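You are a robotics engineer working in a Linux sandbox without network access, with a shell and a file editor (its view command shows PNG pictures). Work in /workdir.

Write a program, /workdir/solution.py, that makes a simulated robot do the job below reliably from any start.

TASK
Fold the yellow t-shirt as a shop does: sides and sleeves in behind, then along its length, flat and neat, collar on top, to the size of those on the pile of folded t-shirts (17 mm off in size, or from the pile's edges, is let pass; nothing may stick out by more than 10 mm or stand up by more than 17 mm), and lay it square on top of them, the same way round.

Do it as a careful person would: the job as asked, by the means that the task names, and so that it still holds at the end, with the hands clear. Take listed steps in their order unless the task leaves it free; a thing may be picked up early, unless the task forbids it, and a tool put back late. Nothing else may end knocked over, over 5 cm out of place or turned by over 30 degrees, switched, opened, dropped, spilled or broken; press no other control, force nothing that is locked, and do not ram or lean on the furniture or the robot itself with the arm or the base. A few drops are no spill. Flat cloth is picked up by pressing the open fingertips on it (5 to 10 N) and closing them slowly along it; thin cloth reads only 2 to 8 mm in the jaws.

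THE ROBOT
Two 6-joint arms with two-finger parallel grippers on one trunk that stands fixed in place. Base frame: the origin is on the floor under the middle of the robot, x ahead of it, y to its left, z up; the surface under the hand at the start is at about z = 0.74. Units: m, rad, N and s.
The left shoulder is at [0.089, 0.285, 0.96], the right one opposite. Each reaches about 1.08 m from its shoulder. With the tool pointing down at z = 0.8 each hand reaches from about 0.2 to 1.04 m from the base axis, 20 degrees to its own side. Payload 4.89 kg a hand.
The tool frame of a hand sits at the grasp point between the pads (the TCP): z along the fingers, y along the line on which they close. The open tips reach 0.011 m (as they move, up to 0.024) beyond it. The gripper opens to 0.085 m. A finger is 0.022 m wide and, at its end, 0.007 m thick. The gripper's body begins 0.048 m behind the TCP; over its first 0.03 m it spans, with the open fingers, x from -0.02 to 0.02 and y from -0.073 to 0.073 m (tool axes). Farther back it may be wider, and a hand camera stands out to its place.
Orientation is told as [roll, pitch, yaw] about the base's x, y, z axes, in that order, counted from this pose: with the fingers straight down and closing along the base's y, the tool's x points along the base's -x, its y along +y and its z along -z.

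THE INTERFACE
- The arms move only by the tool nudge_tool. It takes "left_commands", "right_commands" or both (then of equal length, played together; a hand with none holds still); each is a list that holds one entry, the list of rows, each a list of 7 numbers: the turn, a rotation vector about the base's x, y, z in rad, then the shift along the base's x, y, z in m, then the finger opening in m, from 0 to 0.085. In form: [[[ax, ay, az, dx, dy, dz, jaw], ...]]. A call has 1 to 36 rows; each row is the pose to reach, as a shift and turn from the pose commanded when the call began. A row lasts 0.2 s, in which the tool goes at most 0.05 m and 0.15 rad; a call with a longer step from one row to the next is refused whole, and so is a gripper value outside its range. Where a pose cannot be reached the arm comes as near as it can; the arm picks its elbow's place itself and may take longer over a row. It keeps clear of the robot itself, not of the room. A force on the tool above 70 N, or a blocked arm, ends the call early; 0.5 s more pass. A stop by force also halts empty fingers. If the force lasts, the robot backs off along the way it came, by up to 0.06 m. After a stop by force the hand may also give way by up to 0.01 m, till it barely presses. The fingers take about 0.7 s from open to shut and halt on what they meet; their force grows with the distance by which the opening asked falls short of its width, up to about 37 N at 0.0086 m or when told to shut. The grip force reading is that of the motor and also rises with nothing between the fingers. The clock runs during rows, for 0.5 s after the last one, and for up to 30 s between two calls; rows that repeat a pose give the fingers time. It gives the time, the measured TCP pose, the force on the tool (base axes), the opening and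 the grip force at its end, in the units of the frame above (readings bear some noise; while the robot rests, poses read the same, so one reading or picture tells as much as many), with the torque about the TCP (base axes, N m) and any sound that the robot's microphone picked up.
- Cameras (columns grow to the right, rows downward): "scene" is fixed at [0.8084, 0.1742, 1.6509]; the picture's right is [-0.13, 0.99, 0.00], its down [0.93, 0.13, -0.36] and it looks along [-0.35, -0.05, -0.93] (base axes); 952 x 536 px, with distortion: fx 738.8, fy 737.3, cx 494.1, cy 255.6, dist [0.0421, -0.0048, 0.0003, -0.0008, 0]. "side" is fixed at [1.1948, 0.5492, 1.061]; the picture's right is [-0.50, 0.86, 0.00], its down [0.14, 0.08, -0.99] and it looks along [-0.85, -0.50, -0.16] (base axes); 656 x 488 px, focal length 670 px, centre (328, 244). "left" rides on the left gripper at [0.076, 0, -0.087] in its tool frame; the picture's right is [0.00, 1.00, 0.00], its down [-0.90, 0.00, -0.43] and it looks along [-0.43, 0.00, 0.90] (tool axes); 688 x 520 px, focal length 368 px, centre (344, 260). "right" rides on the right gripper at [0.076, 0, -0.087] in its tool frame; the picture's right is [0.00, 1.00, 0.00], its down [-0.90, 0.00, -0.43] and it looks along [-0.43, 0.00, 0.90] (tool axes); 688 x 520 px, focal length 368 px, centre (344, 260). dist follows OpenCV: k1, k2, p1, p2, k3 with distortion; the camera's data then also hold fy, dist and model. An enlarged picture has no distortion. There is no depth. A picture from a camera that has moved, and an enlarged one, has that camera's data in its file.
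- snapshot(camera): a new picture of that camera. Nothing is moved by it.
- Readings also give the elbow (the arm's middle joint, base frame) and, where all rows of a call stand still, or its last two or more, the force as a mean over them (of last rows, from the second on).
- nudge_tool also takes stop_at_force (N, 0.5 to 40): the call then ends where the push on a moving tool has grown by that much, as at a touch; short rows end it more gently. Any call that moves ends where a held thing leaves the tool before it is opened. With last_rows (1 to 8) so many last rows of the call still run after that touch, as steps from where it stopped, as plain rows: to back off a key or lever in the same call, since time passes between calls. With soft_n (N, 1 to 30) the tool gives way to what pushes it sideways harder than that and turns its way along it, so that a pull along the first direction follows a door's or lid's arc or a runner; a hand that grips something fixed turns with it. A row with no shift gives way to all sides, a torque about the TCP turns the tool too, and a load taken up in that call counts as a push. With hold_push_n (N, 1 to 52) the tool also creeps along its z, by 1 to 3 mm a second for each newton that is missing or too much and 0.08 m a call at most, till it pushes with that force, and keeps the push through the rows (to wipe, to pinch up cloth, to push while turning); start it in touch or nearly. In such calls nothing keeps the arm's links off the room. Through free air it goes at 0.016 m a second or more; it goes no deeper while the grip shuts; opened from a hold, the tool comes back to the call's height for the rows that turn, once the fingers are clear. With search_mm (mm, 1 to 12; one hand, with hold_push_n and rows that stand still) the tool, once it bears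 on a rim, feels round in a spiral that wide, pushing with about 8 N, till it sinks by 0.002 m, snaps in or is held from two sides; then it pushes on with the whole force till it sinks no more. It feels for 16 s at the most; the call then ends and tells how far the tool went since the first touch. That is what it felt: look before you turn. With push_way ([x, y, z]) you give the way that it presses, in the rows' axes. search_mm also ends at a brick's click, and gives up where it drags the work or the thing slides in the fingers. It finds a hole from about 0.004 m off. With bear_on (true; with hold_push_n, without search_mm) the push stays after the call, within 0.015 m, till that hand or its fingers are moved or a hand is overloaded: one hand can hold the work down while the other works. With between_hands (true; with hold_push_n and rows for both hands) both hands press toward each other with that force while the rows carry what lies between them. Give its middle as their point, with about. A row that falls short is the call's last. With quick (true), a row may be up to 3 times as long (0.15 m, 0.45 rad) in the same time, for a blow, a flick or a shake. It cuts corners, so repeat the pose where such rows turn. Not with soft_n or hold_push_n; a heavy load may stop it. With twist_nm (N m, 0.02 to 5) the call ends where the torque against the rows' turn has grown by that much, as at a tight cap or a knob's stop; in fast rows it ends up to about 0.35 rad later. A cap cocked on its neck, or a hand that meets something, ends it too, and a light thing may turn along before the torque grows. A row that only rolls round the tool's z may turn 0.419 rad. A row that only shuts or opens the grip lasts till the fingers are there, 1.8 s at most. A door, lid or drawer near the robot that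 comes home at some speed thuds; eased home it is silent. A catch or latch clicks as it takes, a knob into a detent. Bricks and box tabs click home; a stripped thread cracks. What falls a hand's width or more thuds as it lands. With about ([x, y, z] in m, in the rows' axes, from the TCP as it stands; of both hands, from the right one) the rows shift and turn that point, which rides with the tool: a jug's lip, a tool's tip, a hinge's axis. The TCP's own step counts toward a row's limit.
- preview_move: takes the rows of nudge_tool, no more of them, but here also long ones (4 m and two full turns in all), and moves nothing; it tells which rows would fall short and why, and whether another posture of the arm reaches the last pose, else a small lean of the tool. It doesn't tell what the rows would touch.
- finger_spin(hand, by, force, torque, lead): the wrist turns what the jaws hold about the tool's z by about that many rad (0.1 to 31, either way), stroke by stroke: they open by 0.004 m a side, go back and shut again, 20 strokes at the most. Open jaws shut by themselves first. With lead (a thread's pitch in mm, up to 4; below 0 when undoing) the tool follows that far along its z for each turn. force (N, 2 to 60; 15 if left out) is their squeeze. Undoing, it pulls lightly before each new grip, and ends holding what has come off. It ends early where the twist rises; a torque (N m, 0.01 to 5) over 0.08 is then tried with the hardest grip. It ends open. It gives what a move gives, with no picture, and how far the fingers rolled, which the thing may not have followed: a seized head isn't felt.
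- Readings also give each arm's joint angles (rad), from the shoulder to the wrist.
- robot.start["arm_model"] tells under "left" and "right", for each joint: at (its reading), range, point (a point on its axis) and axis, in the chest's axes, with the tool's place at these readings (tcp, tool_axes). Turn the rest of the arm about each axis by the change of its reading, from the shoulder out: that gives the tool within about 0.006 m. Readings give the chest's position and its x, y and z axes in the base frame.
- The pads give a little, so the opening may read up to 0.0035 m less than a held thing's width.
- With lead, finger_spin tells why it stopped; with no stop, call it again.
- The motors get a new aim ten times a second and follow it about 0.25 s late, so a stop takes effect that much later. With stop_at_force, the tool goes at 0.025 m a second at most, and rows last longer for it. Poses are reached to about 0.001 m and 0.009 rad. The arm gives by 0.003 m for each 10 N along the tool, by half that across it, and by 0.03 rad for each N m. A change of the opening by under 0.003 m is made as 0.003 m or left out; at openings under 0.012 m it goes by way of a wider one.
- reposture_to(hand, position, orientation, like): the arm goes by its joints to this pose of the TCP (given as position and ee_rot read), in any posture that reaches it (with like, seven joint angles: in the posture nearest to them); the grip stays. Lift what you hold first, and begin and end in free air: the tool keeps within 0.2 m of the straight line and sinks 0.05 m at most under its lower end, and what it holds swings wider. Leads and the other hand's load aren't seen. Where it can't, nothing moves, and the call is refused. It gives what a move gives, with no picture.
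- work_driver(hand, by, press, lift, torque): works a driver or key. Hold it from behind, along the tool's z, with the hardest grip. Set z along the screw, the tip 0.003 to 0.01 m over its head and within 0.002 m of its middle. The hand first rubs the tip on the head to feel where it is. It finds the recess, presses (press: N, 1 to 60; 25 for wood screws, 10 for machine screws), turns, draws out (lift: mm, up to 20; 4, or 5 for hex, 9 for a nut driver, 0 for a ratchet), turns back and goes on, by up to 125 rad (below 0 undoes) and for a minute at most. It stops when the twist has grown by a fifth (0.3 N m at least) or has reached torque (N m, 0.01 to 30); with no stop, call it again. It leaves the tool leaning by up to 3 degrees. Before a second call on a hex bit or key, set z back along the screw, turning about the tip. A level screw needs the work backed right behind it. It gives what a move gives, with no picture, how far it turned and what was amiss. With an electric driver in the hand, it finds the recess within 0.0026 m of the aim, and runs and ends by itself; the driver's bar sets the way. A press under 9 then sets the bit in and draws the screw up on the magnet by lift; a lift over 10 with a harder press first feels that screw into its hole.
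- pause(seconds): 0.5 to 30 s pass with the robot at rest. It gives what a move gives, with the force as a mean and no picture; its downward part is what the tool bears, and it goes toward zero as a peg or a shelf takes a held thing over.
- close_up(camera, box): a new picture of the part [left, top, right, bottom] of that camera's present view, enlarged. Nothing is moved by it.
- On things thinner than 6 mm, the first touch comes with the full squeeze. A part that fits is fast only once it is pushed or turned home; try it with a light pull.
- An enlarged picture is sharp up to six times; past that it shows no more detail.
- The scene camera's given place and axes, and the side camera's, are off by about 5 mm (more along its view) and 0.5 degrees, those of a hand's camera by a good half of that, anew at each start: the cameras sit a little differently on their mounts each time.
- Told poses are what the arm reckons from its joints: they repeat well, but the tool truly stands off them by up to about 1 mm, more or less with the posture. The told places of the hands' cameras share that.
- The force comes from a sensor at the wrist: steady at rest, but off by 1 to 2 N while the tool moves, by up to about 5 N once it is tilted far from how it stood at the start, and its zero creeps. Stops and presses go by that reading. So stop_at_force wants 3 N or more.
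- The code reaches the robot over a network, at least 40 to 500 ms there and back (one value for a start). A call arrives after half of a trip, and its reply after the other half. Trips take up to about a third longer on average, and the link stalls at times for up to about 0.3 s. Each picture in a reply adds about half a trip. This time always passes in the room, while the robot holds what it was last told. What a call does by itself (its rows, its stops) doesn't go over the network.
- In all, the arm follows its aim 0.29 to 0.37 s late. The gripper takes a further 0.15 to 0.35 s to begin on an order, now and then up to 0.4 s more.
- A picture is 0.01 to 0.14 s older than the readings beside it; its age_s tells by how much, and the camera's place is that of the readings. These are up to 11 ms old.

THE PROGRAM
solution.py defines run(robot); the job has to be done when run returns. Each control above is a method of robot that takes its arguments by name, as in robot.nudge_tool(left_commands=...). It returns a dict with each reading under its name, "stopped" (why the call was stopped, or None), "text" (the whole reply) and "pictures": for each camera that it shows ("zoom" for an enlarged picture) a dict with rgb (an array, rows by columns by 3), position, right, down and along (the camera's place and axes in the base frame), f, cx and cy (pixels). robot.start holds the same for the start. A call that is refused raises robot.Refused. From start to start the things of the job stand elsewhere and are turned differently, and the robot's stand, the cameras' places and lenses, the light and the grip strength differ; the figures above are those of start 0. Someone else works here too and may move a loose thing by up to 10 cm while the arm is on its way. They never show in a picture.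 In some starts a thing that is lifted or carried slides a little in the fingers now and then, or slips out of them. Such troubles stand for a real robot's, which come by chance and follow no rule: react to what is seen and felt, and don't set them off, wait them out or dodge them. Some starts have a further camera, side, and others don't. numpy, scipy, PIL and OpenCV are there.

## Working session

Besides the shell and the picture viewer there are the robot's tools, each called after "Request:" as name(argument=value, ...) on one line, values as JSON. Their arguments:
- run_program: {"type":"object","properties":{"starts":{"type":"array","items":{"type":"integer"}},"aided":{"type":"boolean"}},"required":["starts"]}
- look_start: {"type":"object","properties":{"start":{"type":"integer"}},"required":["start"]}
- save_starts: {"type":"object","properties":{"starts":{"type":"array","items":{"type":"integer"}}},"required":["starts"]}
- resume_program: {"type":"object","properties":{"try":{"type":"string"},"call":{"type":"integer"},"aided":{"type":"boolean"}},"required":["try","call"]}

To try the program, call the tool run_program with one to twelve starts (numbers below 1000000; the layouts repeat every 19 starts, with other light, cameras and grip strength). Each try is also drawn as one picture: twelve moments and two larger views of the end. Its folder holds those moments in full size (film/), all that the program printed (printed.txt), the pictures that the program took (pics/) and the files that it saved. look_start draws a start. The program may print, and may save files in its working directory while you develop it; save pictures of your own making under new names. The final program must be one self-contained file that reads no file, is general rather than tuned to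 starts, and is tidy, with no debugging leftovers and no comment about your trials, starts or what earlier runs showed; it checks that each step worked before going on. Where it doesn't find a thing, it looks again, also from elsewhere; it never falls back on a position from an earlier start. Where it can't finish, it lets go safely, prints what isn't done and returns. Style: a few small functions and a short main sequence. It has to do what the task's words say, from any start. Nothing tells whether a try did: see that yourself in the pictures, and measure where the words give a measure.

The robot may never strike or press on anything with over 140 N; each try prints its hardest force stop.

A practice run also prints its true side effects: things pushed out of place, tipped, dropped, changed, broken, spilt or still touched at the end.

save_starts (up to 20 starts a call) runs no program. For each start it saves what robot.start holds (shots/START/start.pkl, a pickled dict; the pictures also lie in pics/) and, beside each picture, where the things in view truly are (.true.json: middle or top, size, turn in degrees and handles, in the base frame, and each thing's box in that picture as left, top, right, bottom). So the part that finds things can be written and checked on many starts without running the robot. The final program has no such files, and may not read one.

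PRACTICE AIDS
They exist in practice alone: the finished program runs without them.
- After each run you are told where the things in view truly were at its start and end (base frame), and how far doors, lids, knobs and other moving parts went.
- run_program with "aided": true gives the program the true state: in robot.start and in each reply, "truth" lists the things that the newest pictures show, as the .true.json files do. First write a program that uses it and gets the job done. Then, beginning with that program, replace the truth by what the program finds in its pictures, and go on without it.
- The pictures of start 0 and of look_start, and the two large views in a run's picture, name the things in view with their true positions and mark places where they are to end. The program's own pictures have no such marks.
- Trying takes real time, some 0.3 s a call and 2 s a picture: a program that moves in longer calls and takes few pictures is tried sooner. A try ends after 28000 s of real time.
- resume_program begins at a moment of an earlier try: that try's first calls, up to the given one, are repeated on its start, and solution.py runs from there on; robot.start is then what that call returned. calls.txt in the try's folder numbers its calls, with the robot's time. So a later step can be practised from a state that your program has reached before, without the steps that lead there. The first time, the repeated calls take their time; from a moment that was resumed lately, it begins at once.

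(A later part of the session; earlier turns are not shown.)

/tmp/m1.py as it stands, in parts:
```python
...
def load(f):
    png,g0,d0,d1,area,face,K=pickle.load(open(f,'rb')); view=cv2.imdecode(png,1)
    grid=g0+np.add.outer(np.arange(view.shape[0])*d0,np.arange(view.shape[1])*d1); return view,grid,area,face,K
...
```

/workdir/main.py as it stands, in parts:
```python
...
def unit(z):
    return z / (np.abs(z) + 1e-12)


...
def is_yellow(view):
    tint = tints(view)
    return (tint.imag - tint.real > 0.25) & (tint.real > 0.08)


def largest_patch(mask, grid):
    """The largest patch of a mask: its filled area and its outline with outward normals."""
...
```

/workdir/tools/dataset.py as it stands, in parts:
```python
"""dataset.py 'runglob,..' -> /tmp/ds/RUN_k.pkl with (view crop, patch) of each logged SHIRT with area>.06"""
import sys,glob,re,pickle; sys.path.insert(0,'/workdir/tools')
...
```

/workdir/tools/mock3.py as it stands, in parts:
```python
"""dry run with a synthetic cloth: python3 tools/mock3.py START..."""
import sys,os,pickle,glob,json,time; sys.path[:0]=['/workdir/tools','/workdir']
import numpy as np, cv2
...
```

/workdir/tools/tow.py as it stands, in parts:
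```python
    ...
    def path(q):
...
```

View /workdir/viz/a.jpg

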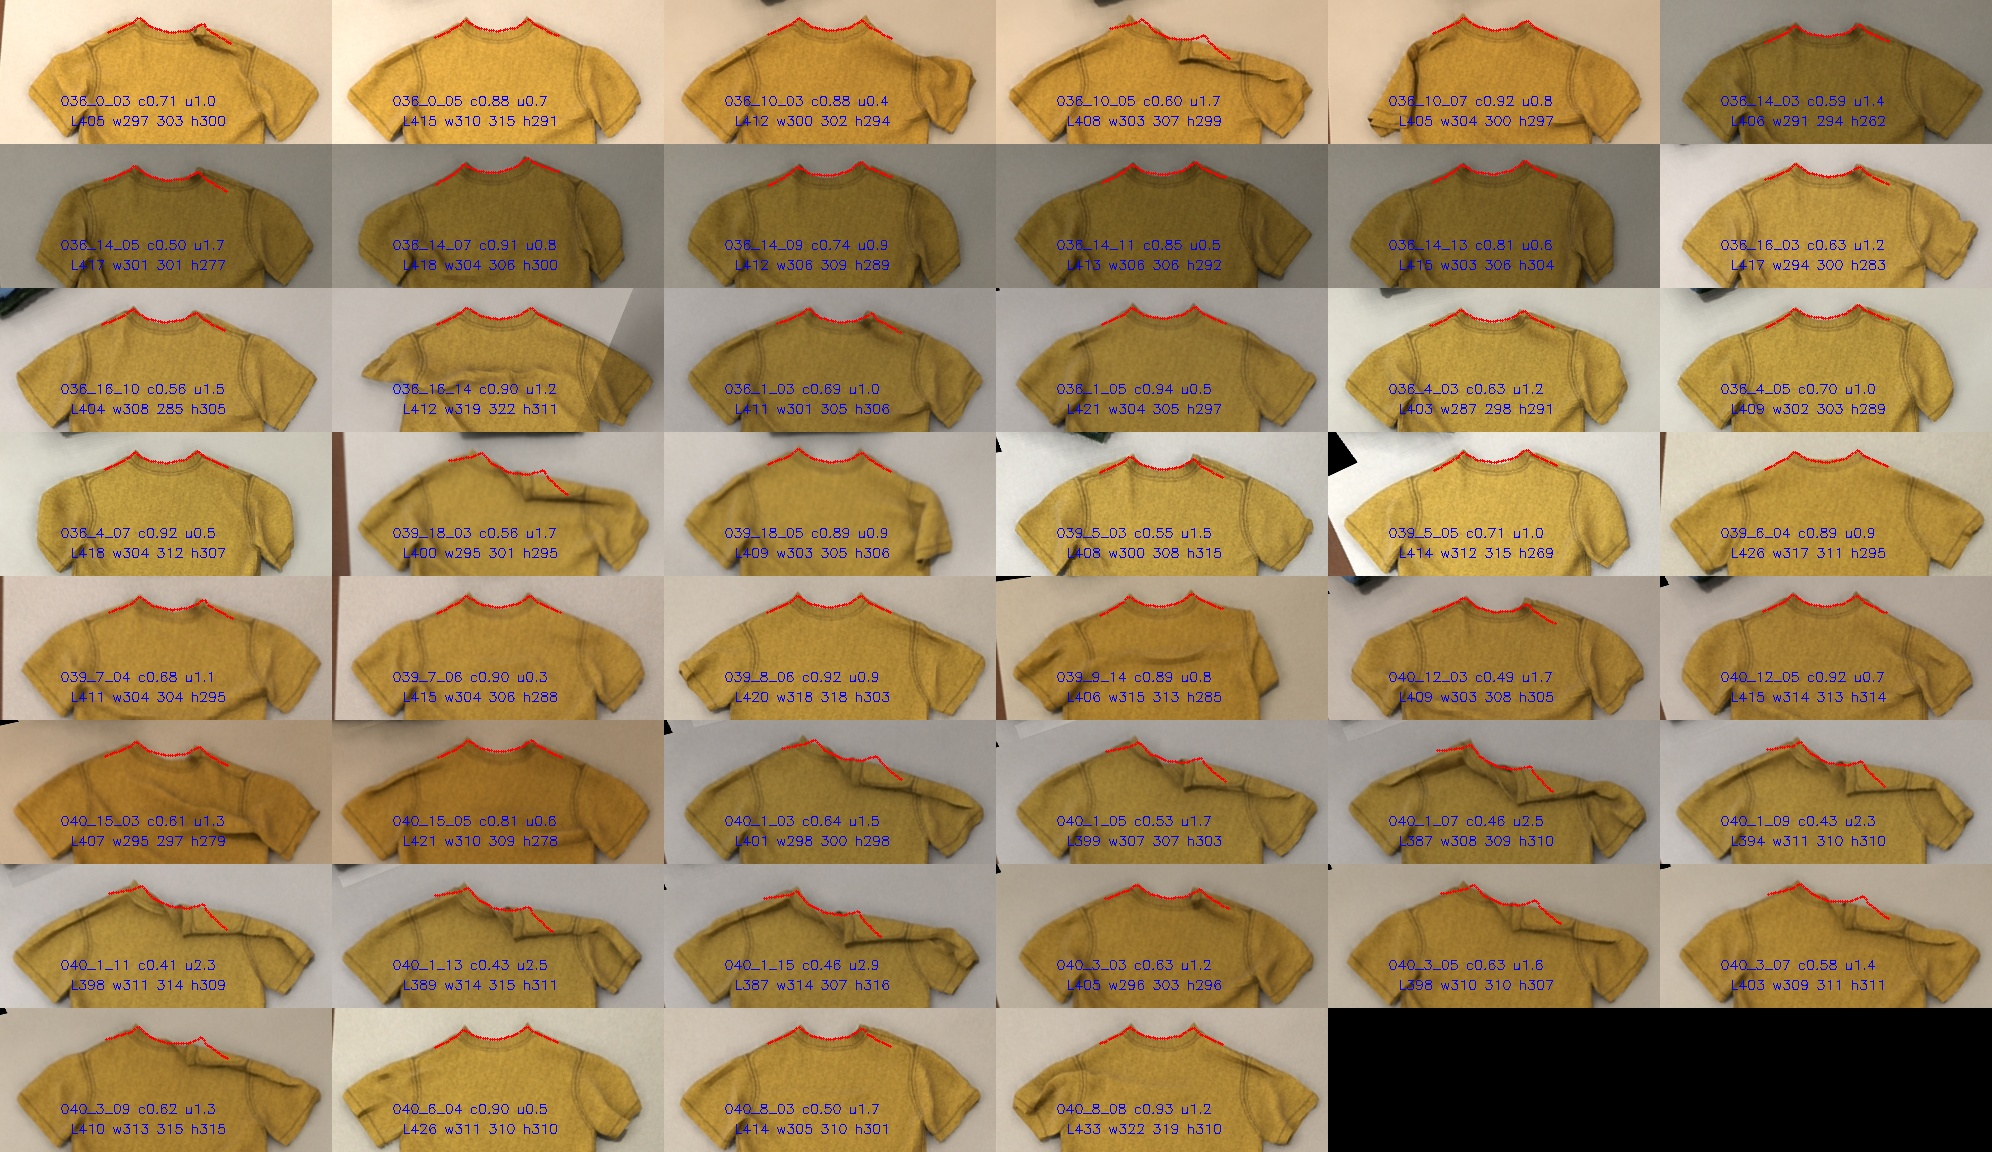

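```bash
cd /workdir && cat > /tmp/strips.py <<'E'
import sys,glob,pickle; sys.path[:0]=['/workdir/tools','/workdir']
from main import *
tiles=[]
for f in sorted(x for g in sys.argv[1].split(',') for x in glob.glob('/tmp/ds/'+g+'.pkl')):
    enc,g0,dr,dc,area,face,K=pickle.load(open(f,'rb'))
    if not .06<area<.094 or face: continue
    view=cv2.imdecode(enc,1); grid=g0+np.add.outer(np.arange(view.shape[0])*dr,np.arange(view.shape[1])*dc)
    p=largest_patch(is_yellow(view),grid); k=re.findall(r'-?[\d.]+',K) if 0 else eval(K[8:K.index(' top')].replace(' n ',','))
    neck=complex(*k[1][:2]); up=unit(neck-p.centre)
    g=p.centre+up*np.add.outer(np.arange(.23,-.25,-.0011),1j*np.arange(.155,-.155,-.0011))
    rows,cols=(((g-g0)/e).real.astype(np.float32) for e in (dr,dc)); im=cv2.remap(view,cols,rows,cv2.INTER_AREA)
    cv2.putText(im,f[8:-4].replace('start',''),(5,15),0,.5,(0,0,255),1)
    tiles.append(im[...,::-1])
n=7; tiles+=[tiles[0]*0]*(-len(tiles)%n); cv2.imwrite('/workdir/viz/a.jpg',np.vstack([np.hstack(tiles[i:i+n]) for i in range(0,len(tiles),n)])); print(len(tiles))
E
python3 /tmp/strips.py '040*,039_start6*,039_start7*,039_start9*,039_start18*,036_start0*,036_start1_*'; grep "PINCH\|SHIRT\|fold<" runs/040_start8/log.txt | tail -16 | cut -c1-170
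```

```text
21
   PINCH {'left': ((0.386+0.068j), 'lean 0.32'), 'right': ((0.167+0.322j), 'lean 0.05')}
   SHIRT area 0.146 up False score 303 uneven 1.16 collar 0.93 at (0.3+0.26j) dir 5
   PINCH {'right': ((0.383+0.054j), 'lean 0.05'), 'left': ((0.122+0.087j), 'lean 0.05')}
[91 t=250.8 w=917] pinch<fold<fold_sides | l [0.4074, -0.3363, 0.7656] F[-1.1, 0.2, 1.7] j0.0264 | r [0.6682, -0.303, 0.7666] F[-0.5, 0.7, 5.6] j0.0271 
[92 t=252.8 w=931] pinch<fold<fold_sides | l [0.4061, -0.3495, 0.7661] F[-0.6, 1.6, 4.7] j0.0017 | r [0.6763, -0.3132, 0.7675] F[-0.4, 2.0, 8.3] j0.002 
[93 t=255.8 w=955] fold<fold_sides | l [0.3986, -0.4713, 0.7805] F[-0.9, 0.2, -0.7] j0.0017 | r [0.6545, -0.5485, 0.7759] F[0.7, 2.6, 2.1] j0.0017 
[94 t=257.4 w=964] let_go<fold<fold_sides | l [0.3986, -0.4709, 0.782] F[-0.8, 0.2, -0.9] j0.0195 | r [0.6549, -0.5487, 0.7818] F[0.2, 2.9, 1.5] j0.0195 
[95 t=259.0 w=973] let_go<fold<fold_sides | l [0.3951, -0.509, 0.8704] F[-0.5, 0.4, -0.9] j0.0195 | r [0.6272, -0.5808, 0.8711] F[0.5, 2.8, 1.5] j0.0195 
   SHIRT area 0.111 up False score 224 uneven 3.54 collar 0.87 at (0.29+0.3j) dir 5
   PINCH {'right': ((0.341+0.481j), 'lean 0.05')}
[102 t=279.0 w=998] pinch<fold<fold_sides | r [0.6268, -0.7314, 0.7651] F[0.0, 1.4, 2.7] j0.0277 
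[103 t=280.9 w=1009] pinch<fold<fold_sides | r [0.6349, -0.7215, 0.7661] F[-0.6, -0.1, 5.5] j0.0023 
[104 t=284.5 w=1032] fold<fold_sides | r [0.6626, -0.4779, 0.7756] F[0.8, -1.4, 1.7] j0.0023 
[105 t=286.1 w=1041] let_go<fold<fold_sides | r [0.6624, -0.4779, 0.782] F[0.9, -1.8, 1.1] j0.0195 
[106 t=287.8 w=1050] let_go<fold<fold_sides | r [0.6463, -0.4386, 0.8719] F[1.5, -1.7, 1.4] j0.0195 
   SHIRT area 0.075 up False score 104 uneven 8.45 collar 0.76 at (0.28+0.26j) dir 7
```

View /workdir/viz/a.jpg

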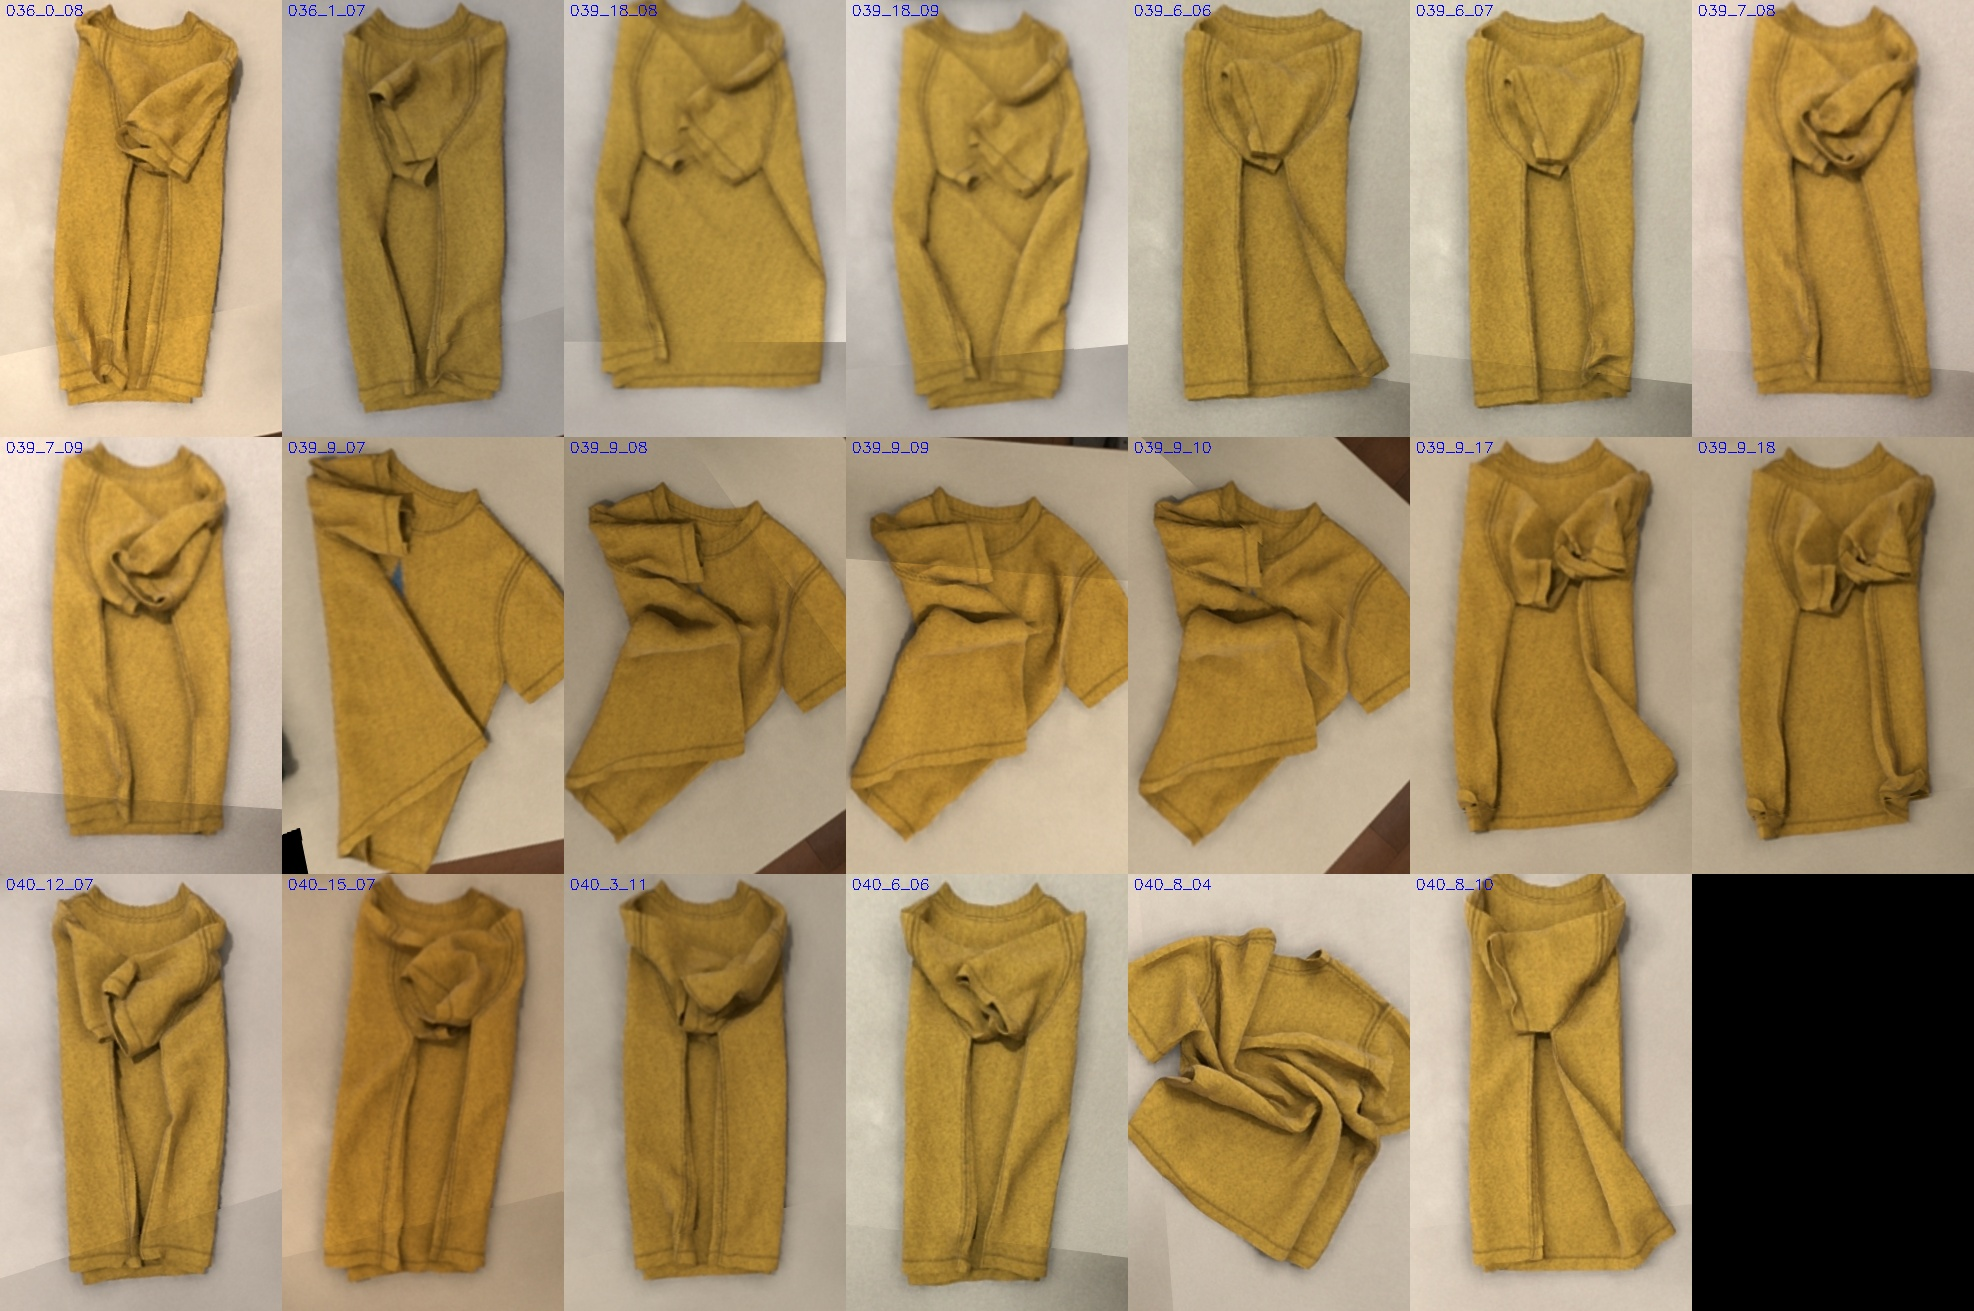

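```bash
cd /workdir; wc -l main.py tools/*.py; sed -n 1,330p main.py
```

```text
  1182 main.py
   159 tools/base.py
    16 tools/chain.py
    19 tools/dataset.py
    69 tools/dev.py
   101 tools/exp.py
    22 tools/feas.py
    40 tools/fit.py
    29 tools/geo.py
    11 tools/grid.py
   150 tools/hooks.py
   741 tools/main_v18.py
   781 tools/main_v22.py
   968 tools/main_v26.py
  1050 tools/main_v27.py
  1059 tools/main_v35.py
  1050 tools/main_v38.py
  1158 tools/main_v39.py
    12 tools/marks.py
    10 tools/mk.py
    36 tools/mock.py
    34 tools/mock2.py
    59 tools/mock3.py
    20 tools/osheet.py
    16 tools/piles.py
    39 tools/relief.py
    21 tools/sheet.py
    17 tools/t_fit.py
    32 tools/table.py
     9 tools/tops.py
    27 tools/tow.py
  8937 total
"""Spread out a crumpled yellow t-shirt, fold it as a shop does and lay it on the pile.

Places and directions on the table are complex numbers x + iy of the base frame.
A hand's pose is [x, y, height of the shut fingertips over the table, yaw, lean x, lean y, opening].
"""
from contextlib import contextmanager, suppress
from itertools import combinations, permutations, product
from types import SimpleNamespace

import cv2
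import numpy as np
from scipy.ndimage import gaussian_filter, gaussian_filter1d, maximum_filter1d, median_filter
from scipy.spatial import cKDTree
from scipy.spatial.transform import Rotation

HANDS = ("left", "right")
SIDE = {"left": 1, "right": -1}
OTHER = {"left": "right", "right": "left"}
BASE = {"left": 0.06 + 0.42j, "right": 0.06 - 0.42j}
BASE_Z, TABLE_Z, TABLE_DEPTH = 0.96, 0.74, 0.70
FINGERTIP, OPEN = 0.0245, 0.085
TOOL_DOWN = np.diag([-1.0, 1.0, -1.0])
UP = np.array([0.0, 0.0, 1.0])
SHOULDER_GRIP, SHOULDER_EXTRA, HEM_TAPER, LENGTH_EXTRA, ARCH, EDGE_AHEAD = 0.175, 0.001, 0.018, 0.043, 0.5, 0.008
SIDE_BITE, FIRST_BITE, SLIDE_SPEED, SLIDE_PUSH = 0.018, 0.026, 0.025, 4
BALANCE = -0.015


class Setback(Exception):
    """A step did not work; the shirt has to be looked at anew."""


class Unable(Exception):
    """The job cannot be carried on."""


# ---------------------------------------------------------------- geometry

def unit(z):
    return z / (np.abs(z) + 1e-12)


def dot(a, b):
    return (a * np.conj(b)).real


def length(v):
    return np.linalg.norm(v, axis=-1)


def median(z):
    return complex(np.median(z.real), np.median(z.imag))


def space(z, height=0.0):
    return np.stack(np.broadcast_arrays(np.real(z), np.imag(z), height), -1)


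def plane(p):
    return p[..., 0] + 1j * p[..., 1]


def pose(place, height, yaw, lean=0j, jaw=0.0):
    return np.stack(np.broadcast_arrays(np.real(place), np.imag(place), height, yaw, np.real(lean), np.imag(lean), jaw), -1)


def moved(q, shift=0j, rise=0.0, jaw=None):
    return q + pose(shift, rise, 0.0, jaw=0.0 if jaw is None else jaw - q[..., 6])


def tool_frames(poses):
    """TCP positions and tool axes of poses."""
    q = np.atleast_2d(poses)
    turn = Rotation.from_rotvec(space(-1j * plane(q[:, 4:6]))) * Rotation.from_rotvec(q[:, 3:4] * UP)
    axes = turn.as_matrix() @ TOOL_DOWN
    return q[:, :3] + TABLE_Z * UP - FINGERTIP * axes[:, :, 2], axes


def pose_at(hand, tip, axes, jaw):
    """The pose with the fingertips at a point over the table and the tool along given axes."""
    lean = unit(plane(axes[:, 2])) * np.arccos(np.clip(-axes[2, 2], -1, 1))
    ahead = -plane(Rotation.from_rotvec(space(1j * lean)).apply(axes[:, 0]))
    return pose(plane(tip), tip[2], yaw_of(hand, plane(tip), ahead), lean, jaw)


def heading_to(hand, offset):
    """The direction of an arm's plane when its wrist is at an offset from its base."""
    return unit(offset) * np.exp(1j * SIDE[hand] * np.arcsin(np.minimum(1, 0.134 / np.abs(offset))))


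def yaw_of(hand, place, ahead):
    """The yaw that turns the side opposite the camera to a direction, within the wrist's range."""
    heading = heading_to(hand, place - BASE[hand])
    return np.angle(heading) + np.angle(ahead / heading)


# ---------------------------------------------------------------- the arms

HAND_BALLS = np.array([
    (0, 0, 0.005, 0.018), (0, 0.035, -0.04, 0.026), (0, -0.035, -0.04, 0.026), (0, 0.04, -0.07, 0.026),
    (0, -0.04, -0.07, 0.026), (0, 0, -0.105, 0.045), (0, 0, -0.16, 0.045), (0, 0, -0.21, 0.045),
    (0, 0, -0.262, 0.05), (0.08, 0, -0.095, 0.028), (-0.055, 0, -0.10, 0.03)])
RADII = np.r_[HAND_BALLS[:, 3], [0.05] * 4, [0.045] * 5, 0.07, 0.075, [0.055] * 4, 0.075, 0.07, 0.07]
WRIST, SHOULDER = slice(0, 14), slice(-6, None)
UPPER_ARM, FOREARM, LEAST_SPAN, ARM_SPAN = 0.425, 0.392, 0.14, 0.797
BEAM_FRONT, BEAM_TOP, MAST = 0.17, 0.80, 0.06 + 0j


def posture(hand, poses):
    """How far the arm is stretched, its wrist roll, and the centres of balls that cover it."""
    tcp, axes = tool_frames(poses)
    side, base, fingers = SIDE[hand], space(BASE[hand], BASE_Z), axes[:, :, 2]
    wrist = tcp - 0.242 * fingers - base
    heading = heading_to(hand, plane(wrist))
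    ahead, across = space(heading), side * space(1j * heading)
    link = side * np.cross(fingers, across)
    link /= length(link)[:, None]
    knuckle = wrist - 0.1 * link
    forearm_end = knuckle + 0.127 * across
    out, high = (forearm_end * ahead).sum(1), forearm_end[:, 2]
    span = np.hypot(out, high)
    lift = np.arctan2(high, out) + np.arccos(
        np.clip((span ** 2 + UPPER_ARM ** 2 - FOREARM ** 2) / (2 * UPPER_ARM * span), -1, 1))
    elbow = UPPER_ARM * (np.cos(lift)[:, None] * ahead + np.sin(lift)[:, None] * UP)
    arm = [knuckle + 0.03 * link, knuckle - 0.02 * link, (knuckle + forearm_end) / 2, forearm_end + 0.015 * across]
    arm += [forearm_end + t * (elbow - forearm_end) for t in (0.18, 0.36, 0.54, 0.72, 0.88, 1)]
    arm += [t * elbow - 0.14 * across for t in (1, 0.8, 0.6, 0.4, 0.2, 0)] + [0 * elbow, 0 * elbow - 0.1 * UP]
    balls = np.concatenate([tcp[:, None] + np.einsum("nij,kj->nki", axes, HAND_BALLS[:, :3]),
                            np.stack(arm, 1) + base], 1)
    roll = np.arctan2(-(axes[:, :, 0] * np.cross(link, fingers)).sum(1), -(axes[:, :, 0] * link).sum(1))
    return span, roll, balls


def within_reach(hand, poses, way=None):
    """The poses, leaning away from the shoulder (or a given way) as far as it takes to reach them."""
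    poses = np.atleast_2d(poses)
    outward = np.zeros_like(poses)
    outward[:, 4:6] = space(unit(plane(poses) - BASE[hand]) if way is None else way)[..., :2]
    outward[posture(hand, poses)[0] <= ARM_SPAN] = 0
    low, high = np.zeros((len(poses), 1)), np.full((len(poses), 1), 1.2)
    for _ in range(9 if outward.any() else 0):
        middle = (low + high) / 2
        reached = posture(hand, poses + middle * outward)[0][:, None] <= ARM_SPAN
        low, high = np.where(reached, low, middle), np.where(reached, middle, high)
    return poses + high * outward


def timed(start, paths, speed=0.048, turn=0.14):
    """Rows that take the hands from their start poses through the paths, in step with each other."""
    count = max(len(path) for path in paths.values())
    keys = {h: np.array([start[h], *paths.get(h, [])]) for h in HANDS}
    keys = {h: np.pad(k, ((0, count + 1 - len(k)), (0, 0)), "edge") for h, k in keys.items()}
    fine, limit = {h: [keys[h][:1]] for h in HANDS}, []
    for i, step in enumerate(np.broadcast_to(speed, count)):
        change = {h: keys[h][i + 1] - keys[h][i] for h in HANDS}
        n = 1 + int(max(max(6 * length(d[:3]) / step, 6 * length(d[3:6]) / turn) for d in change.values()))
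        for h in HANDS:
            fine[h].append(keys[h][i] + np.arange(1, n + 1)[:, None] / n * change[h])
        limit += [step] * n
    fine = {h: within_reach(h, np.concatenate(fine[h])) for h in HANDS}
    effort = 0
    for h in HANDS:
        tcp, axes = tool_frames(fine[h])
        turns = Rotation.from_matrix(axes[1:] @ axes[:-1].transpose(0, 2, 1)).magnitude()
        effort = np.maximum(effort, np.maximum(length(np.diff(tcp, axis=0)) / limit, turns / turn))
    clock = np.r_[0, np.cumsum(effort + 1e-9)]
    n = int(np.ceil(clock[-1]))
    ticks = clock[-1] * np.arange(1, n + 1) / n
    return {h: np.stack([np.interp(ticks, clock, column) for column in fine[h].T], 1) for h in HANDS}


def gaps(balls, radii, others, other_radii):
    squares = (balls ** 2).sum(2)[:, :, None] + (others ** 2).sum(2)[:, None] - 2 * balls @ others.transpose(0, 2, 1)
    return (np.sqrt(np.abs(squares)) - radii[:, None] - other_radii).min((1, 2))


def clearances(rows, table):
    """For each row, the least room (m) that it leaves to the robot itself, to the wall and table, and in reach."""
    room, balls = [], {}
    for h in HANDS:
        span, roll, balls[h] = posture(h, rows[h])
        wrist = balls[h][:, WRIST]
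        over_beam = np.hypot(np.maximum(0, wrist[..., 0] - BEAM_FRONT), np.maximum(0, wrist[..., 2] - BEAM_TOP))
        room += [10 * (ARM_SPAN + 0.006 - span), span - LEAST_SPAN, 0.3 * (3.0 - np.abs(roll)),
                 (TABLE_DEPTH - table.local(plane(balls[h])).imag - RADII).min(1),
                 (balls[h][:, 5:, 2] - RADII[5:]).min(1) - TABLE_Z + 0.01,
                 (np.minimum(over_beam, np.abs(plane(wrist) - MAST) - 0.03) - RADII[WRIST]).min(1),
                 gaps(wrist, RADII[WRIST], balls[h][:, SHOULDER], RADII[SHOULDER]), np.abs(plane(wrist[:, 8]) - BASE[h]) - 0.18]
    return np.min(np.broadcast_arrays(*room, gaps(balls["left"], RADII, balls["right"], RADII)), 0)


def clearance(rows, table):
    return clearances(rows, table).min()


def roomy(stages, table):
    """The numbers of the candidates that have room at all stages; a stage holds each hand's pose for every candidate."""
    kept = np.arange(len(stages[0]["left"]))
    for stage in stages:
        if len(kept):
            kept = kept[clearances({h: within_reach(h, stage[h][kept]) for h in HANDS}, table) > 0.022]
    return kept


class Arms:
    """Moves the two hands along checked paths and keeps track of where they are."""

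    def __init__(self, robot, table):
        self.robot, self.table, self.reading = robot, table, robot.start
        self.pose, self.aim, self.unsure = {}, {}, set()
        for h in HANDS:
            self.take_reading(h)

    def take_reading(self, hand):
        axes = Rotation.from_euler("xyz", self.reading[hand + "_ee_rot"]).as_matrix() @ TOOL_DOWN
        tip = np.array(self.reading[hand + "_position"]) + FINGERTIP * axes[:, 2] - TABLE_Z * UP
        jaw = self.pose[hand][6] if hand in self.pose else min(OPEN, self.reading[hand + "_gripper_width"])
        self.pose[hand] = self.aim[hand] = pose_at(hand, tip, axes, jaw)

    def room(self, paths, start=None):
        return clearance(timed(start or self.aim, paths), self.table)

    def move(self, paths, speed=0.048, **options):
        """Follows the paths; returns whether a stop that was asked for ended the move."""
        rows = timed(self.aim, paths, speed)
        if clearance(rows, self.table) < min(0.012, clearance(self.pose, self.table) - 0.003):
            raise Setback("no room for a move")
        touched = self.play({h: rows[h] for h in paths}, **options)
        if not touched and not options:
            self.aim.update({h: path[-1] for h, path in paths.items()})
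        return touched

    def play(self, rows, **options):
        for first in range(0, len(next(iter(rows.values()))), 36):
            commands = {}
            for h, poses in rows.items():
                part = np.asarray(poses[first:first + 36])
                tcp, axes = tool_frames(np.vstack([self.pose[h], part]))
                turns = Rotation.from_matrix(axes[1:] @ axes[0].T).as_rotvec()
                commands[h + "_commands"] = [np.c_[turns, tcp[1:] - tcp[0], np.clip(part[:, 6], 0, OPEN)].tolist()]
                self.pose[h] = self.aim[h] = part[-1]
            self.reading = self.robot.nudge_tool(**commands, **options)
            stopped = self.reading["stopped"]
            short = any(length(tool_frames(self.pose[h])[0][0] - self.reading[h + "_position"]) > 0.012 for h in rows)
            for h in rows:
                if stopped or short or "hold_push_n" in options:
                    self.unsure.add(h)
                    self.take_reading(h)
                elif h in self.unsure and self.pose[h][2] > 0.07:
                    self.unsure.remove(h)
                    self.take_reading(h)
            if stopped and "stop_at_force" in options and "as was asked" in stopped:
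                return True
            if stopped or short and "hold_push_n" not in options:
                raise Setback(stopped or "a hand fell short of its aim")
        return False

    def holds(self, hand):
        return self.pose[hand][6] == 0 and self.reading[hand + "_gripper_width"] > 0.0007

    def picture(self, camera):
        return self.robot.snapshot(camera=camera)["pictures"][camera]


# ---------------------------------------------------------------- seeing

def project(picture, points):
    """Pixel places of points in space."""
    d = points - np.asarray(picture["position"])
    depth = np.maximum(d @ np.asarray(picture["along"]), 1e-3)
    x, y = d @ np.asarray(picture["right"]) / depth, d @ np.asarray(picture["down"]) / depth
    if picture.get("dist") is not None:
        k1, k2, p1, p2, k3 = picture["dist"]
        r2 = np.minimum(x * x + y * y, 1.5)
        gain = 1 + k1 * r2 + k2 * r2 ** 2 + k3 * r2 ** 3
        x, y = x * gain + 2 * p1 * x * y + p2 * (r2 + 2 * x * x), y * gain + p1 * (r2 + 2 * y * y) + 2 * p2 * x * y
    columns, rows = picture["f"] * x + picture["cx"], picture.get("fy", picture["f"]) * y + picture["cy"]
    return np.clip(columns, -9, 9999).astype(np.float32), np.clip(rows, -9, 9999).astype(np.float32)


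def hsv(rgb):
    return cv2.cvtColor(rgb, cv2.COLOR_RGB2HSV).astype(int).transpose(2, 0, 1)


class Table:
    """The table's corner next to the robot; local places are u + iv, u along its front, v toward the wall."""

    def __init__(self, pictures):
        grid = np.add.outer(np.arange(-0.3, 1.3, 0.005), 1j * np.arange(-1.1, 1.1, 0.005))
        floor = top = 0
        for picture in pictures:
            hue, saturation, value = hsv(cv2.GaussianBlur(picture["rgb"], (0, 0), 1))
            wood = ((hue < 16) | (hue > 170)) & (saturation > 75) & (value > 25) & (value < 175)
            pale = (saturation < 85) & (value > 95) & ~wood
            pixels = project(picture, space(grid, TABLE_Z))
            floor = np.minimum(1, floor + cv2.remap(wood.astype(np.float32), *pixels, cv2.INTER_LINEAR))
            top = np.minimum(1, top + cv2.remap(pale.astype(np.float32), *pixels, cv2.INTER_LINEAR))
        top = top * (1 - floor)
        edge = (cv2.dilate(floor, np.ones((3, 3))) > 0.5) & (top > 0.5)
        slope = np.gradient(cv2.GaussianBlur(top - floor, (0, 0), 2))
        points, inward = grid[edge], unit(slope[0] + 1j * slope[1])[edge]

        def border(direction):
            votes, bins = np.histogram(dot(points[dot(inward, direction) > 0.9], direction), np.arange(-1.5, 1.5, 0.004))
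            votes = np.convolve(votes, [1, 2, 1], "same")
            return np.sqrt(votes.max()), (bins[votes.argmax()] + 0.002) * direction

        self.along = max(np.exp(1j * np.radians(np.arange(-90, 180, 0.5))), key=lambda d: border(d)[0] + border(-1j * d)[0])
        self.back = -1j * self.along
        self.corner = border(self.along)[1] + border(self.back)[1]

    def place(self, local):
        return self.corner + self.along * np.conj(local)

    def local(self, place):
        return np.conj((place - self.corner) / self.along)


def top_view(pictures, grid, height):
    """What hand pictures show beyond and between the open fingers, as seen from straight above a grid of places."""
    points = space(grid, TABLE_Z + height)
    view, nearest = np.zeros(grid.shape + (3,), np.uint8), np.full(grid.shape, np.inf)
    for picture in pictures:
        columns, rows = project(picture, points)
        high, wide = picture["rgb"].shape[:2]
        beyond = (columns >= 0) & (columns < wide - 1) & (rows >= 0) & (rows < 0.58 * high)
        between = (np.abs(columns - wide / 2) < 0.17 * wide) & (rows >= 0) & (rows < 0.92 * high)
        distance = length(points - picture["position"]) + ~beyond
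        better = (beyond | between) & (distance < nearest)
        view[better] = cv2.remap(picture["rgb"], columns, rows, cv2.INTER_LINEAR)[better]
```

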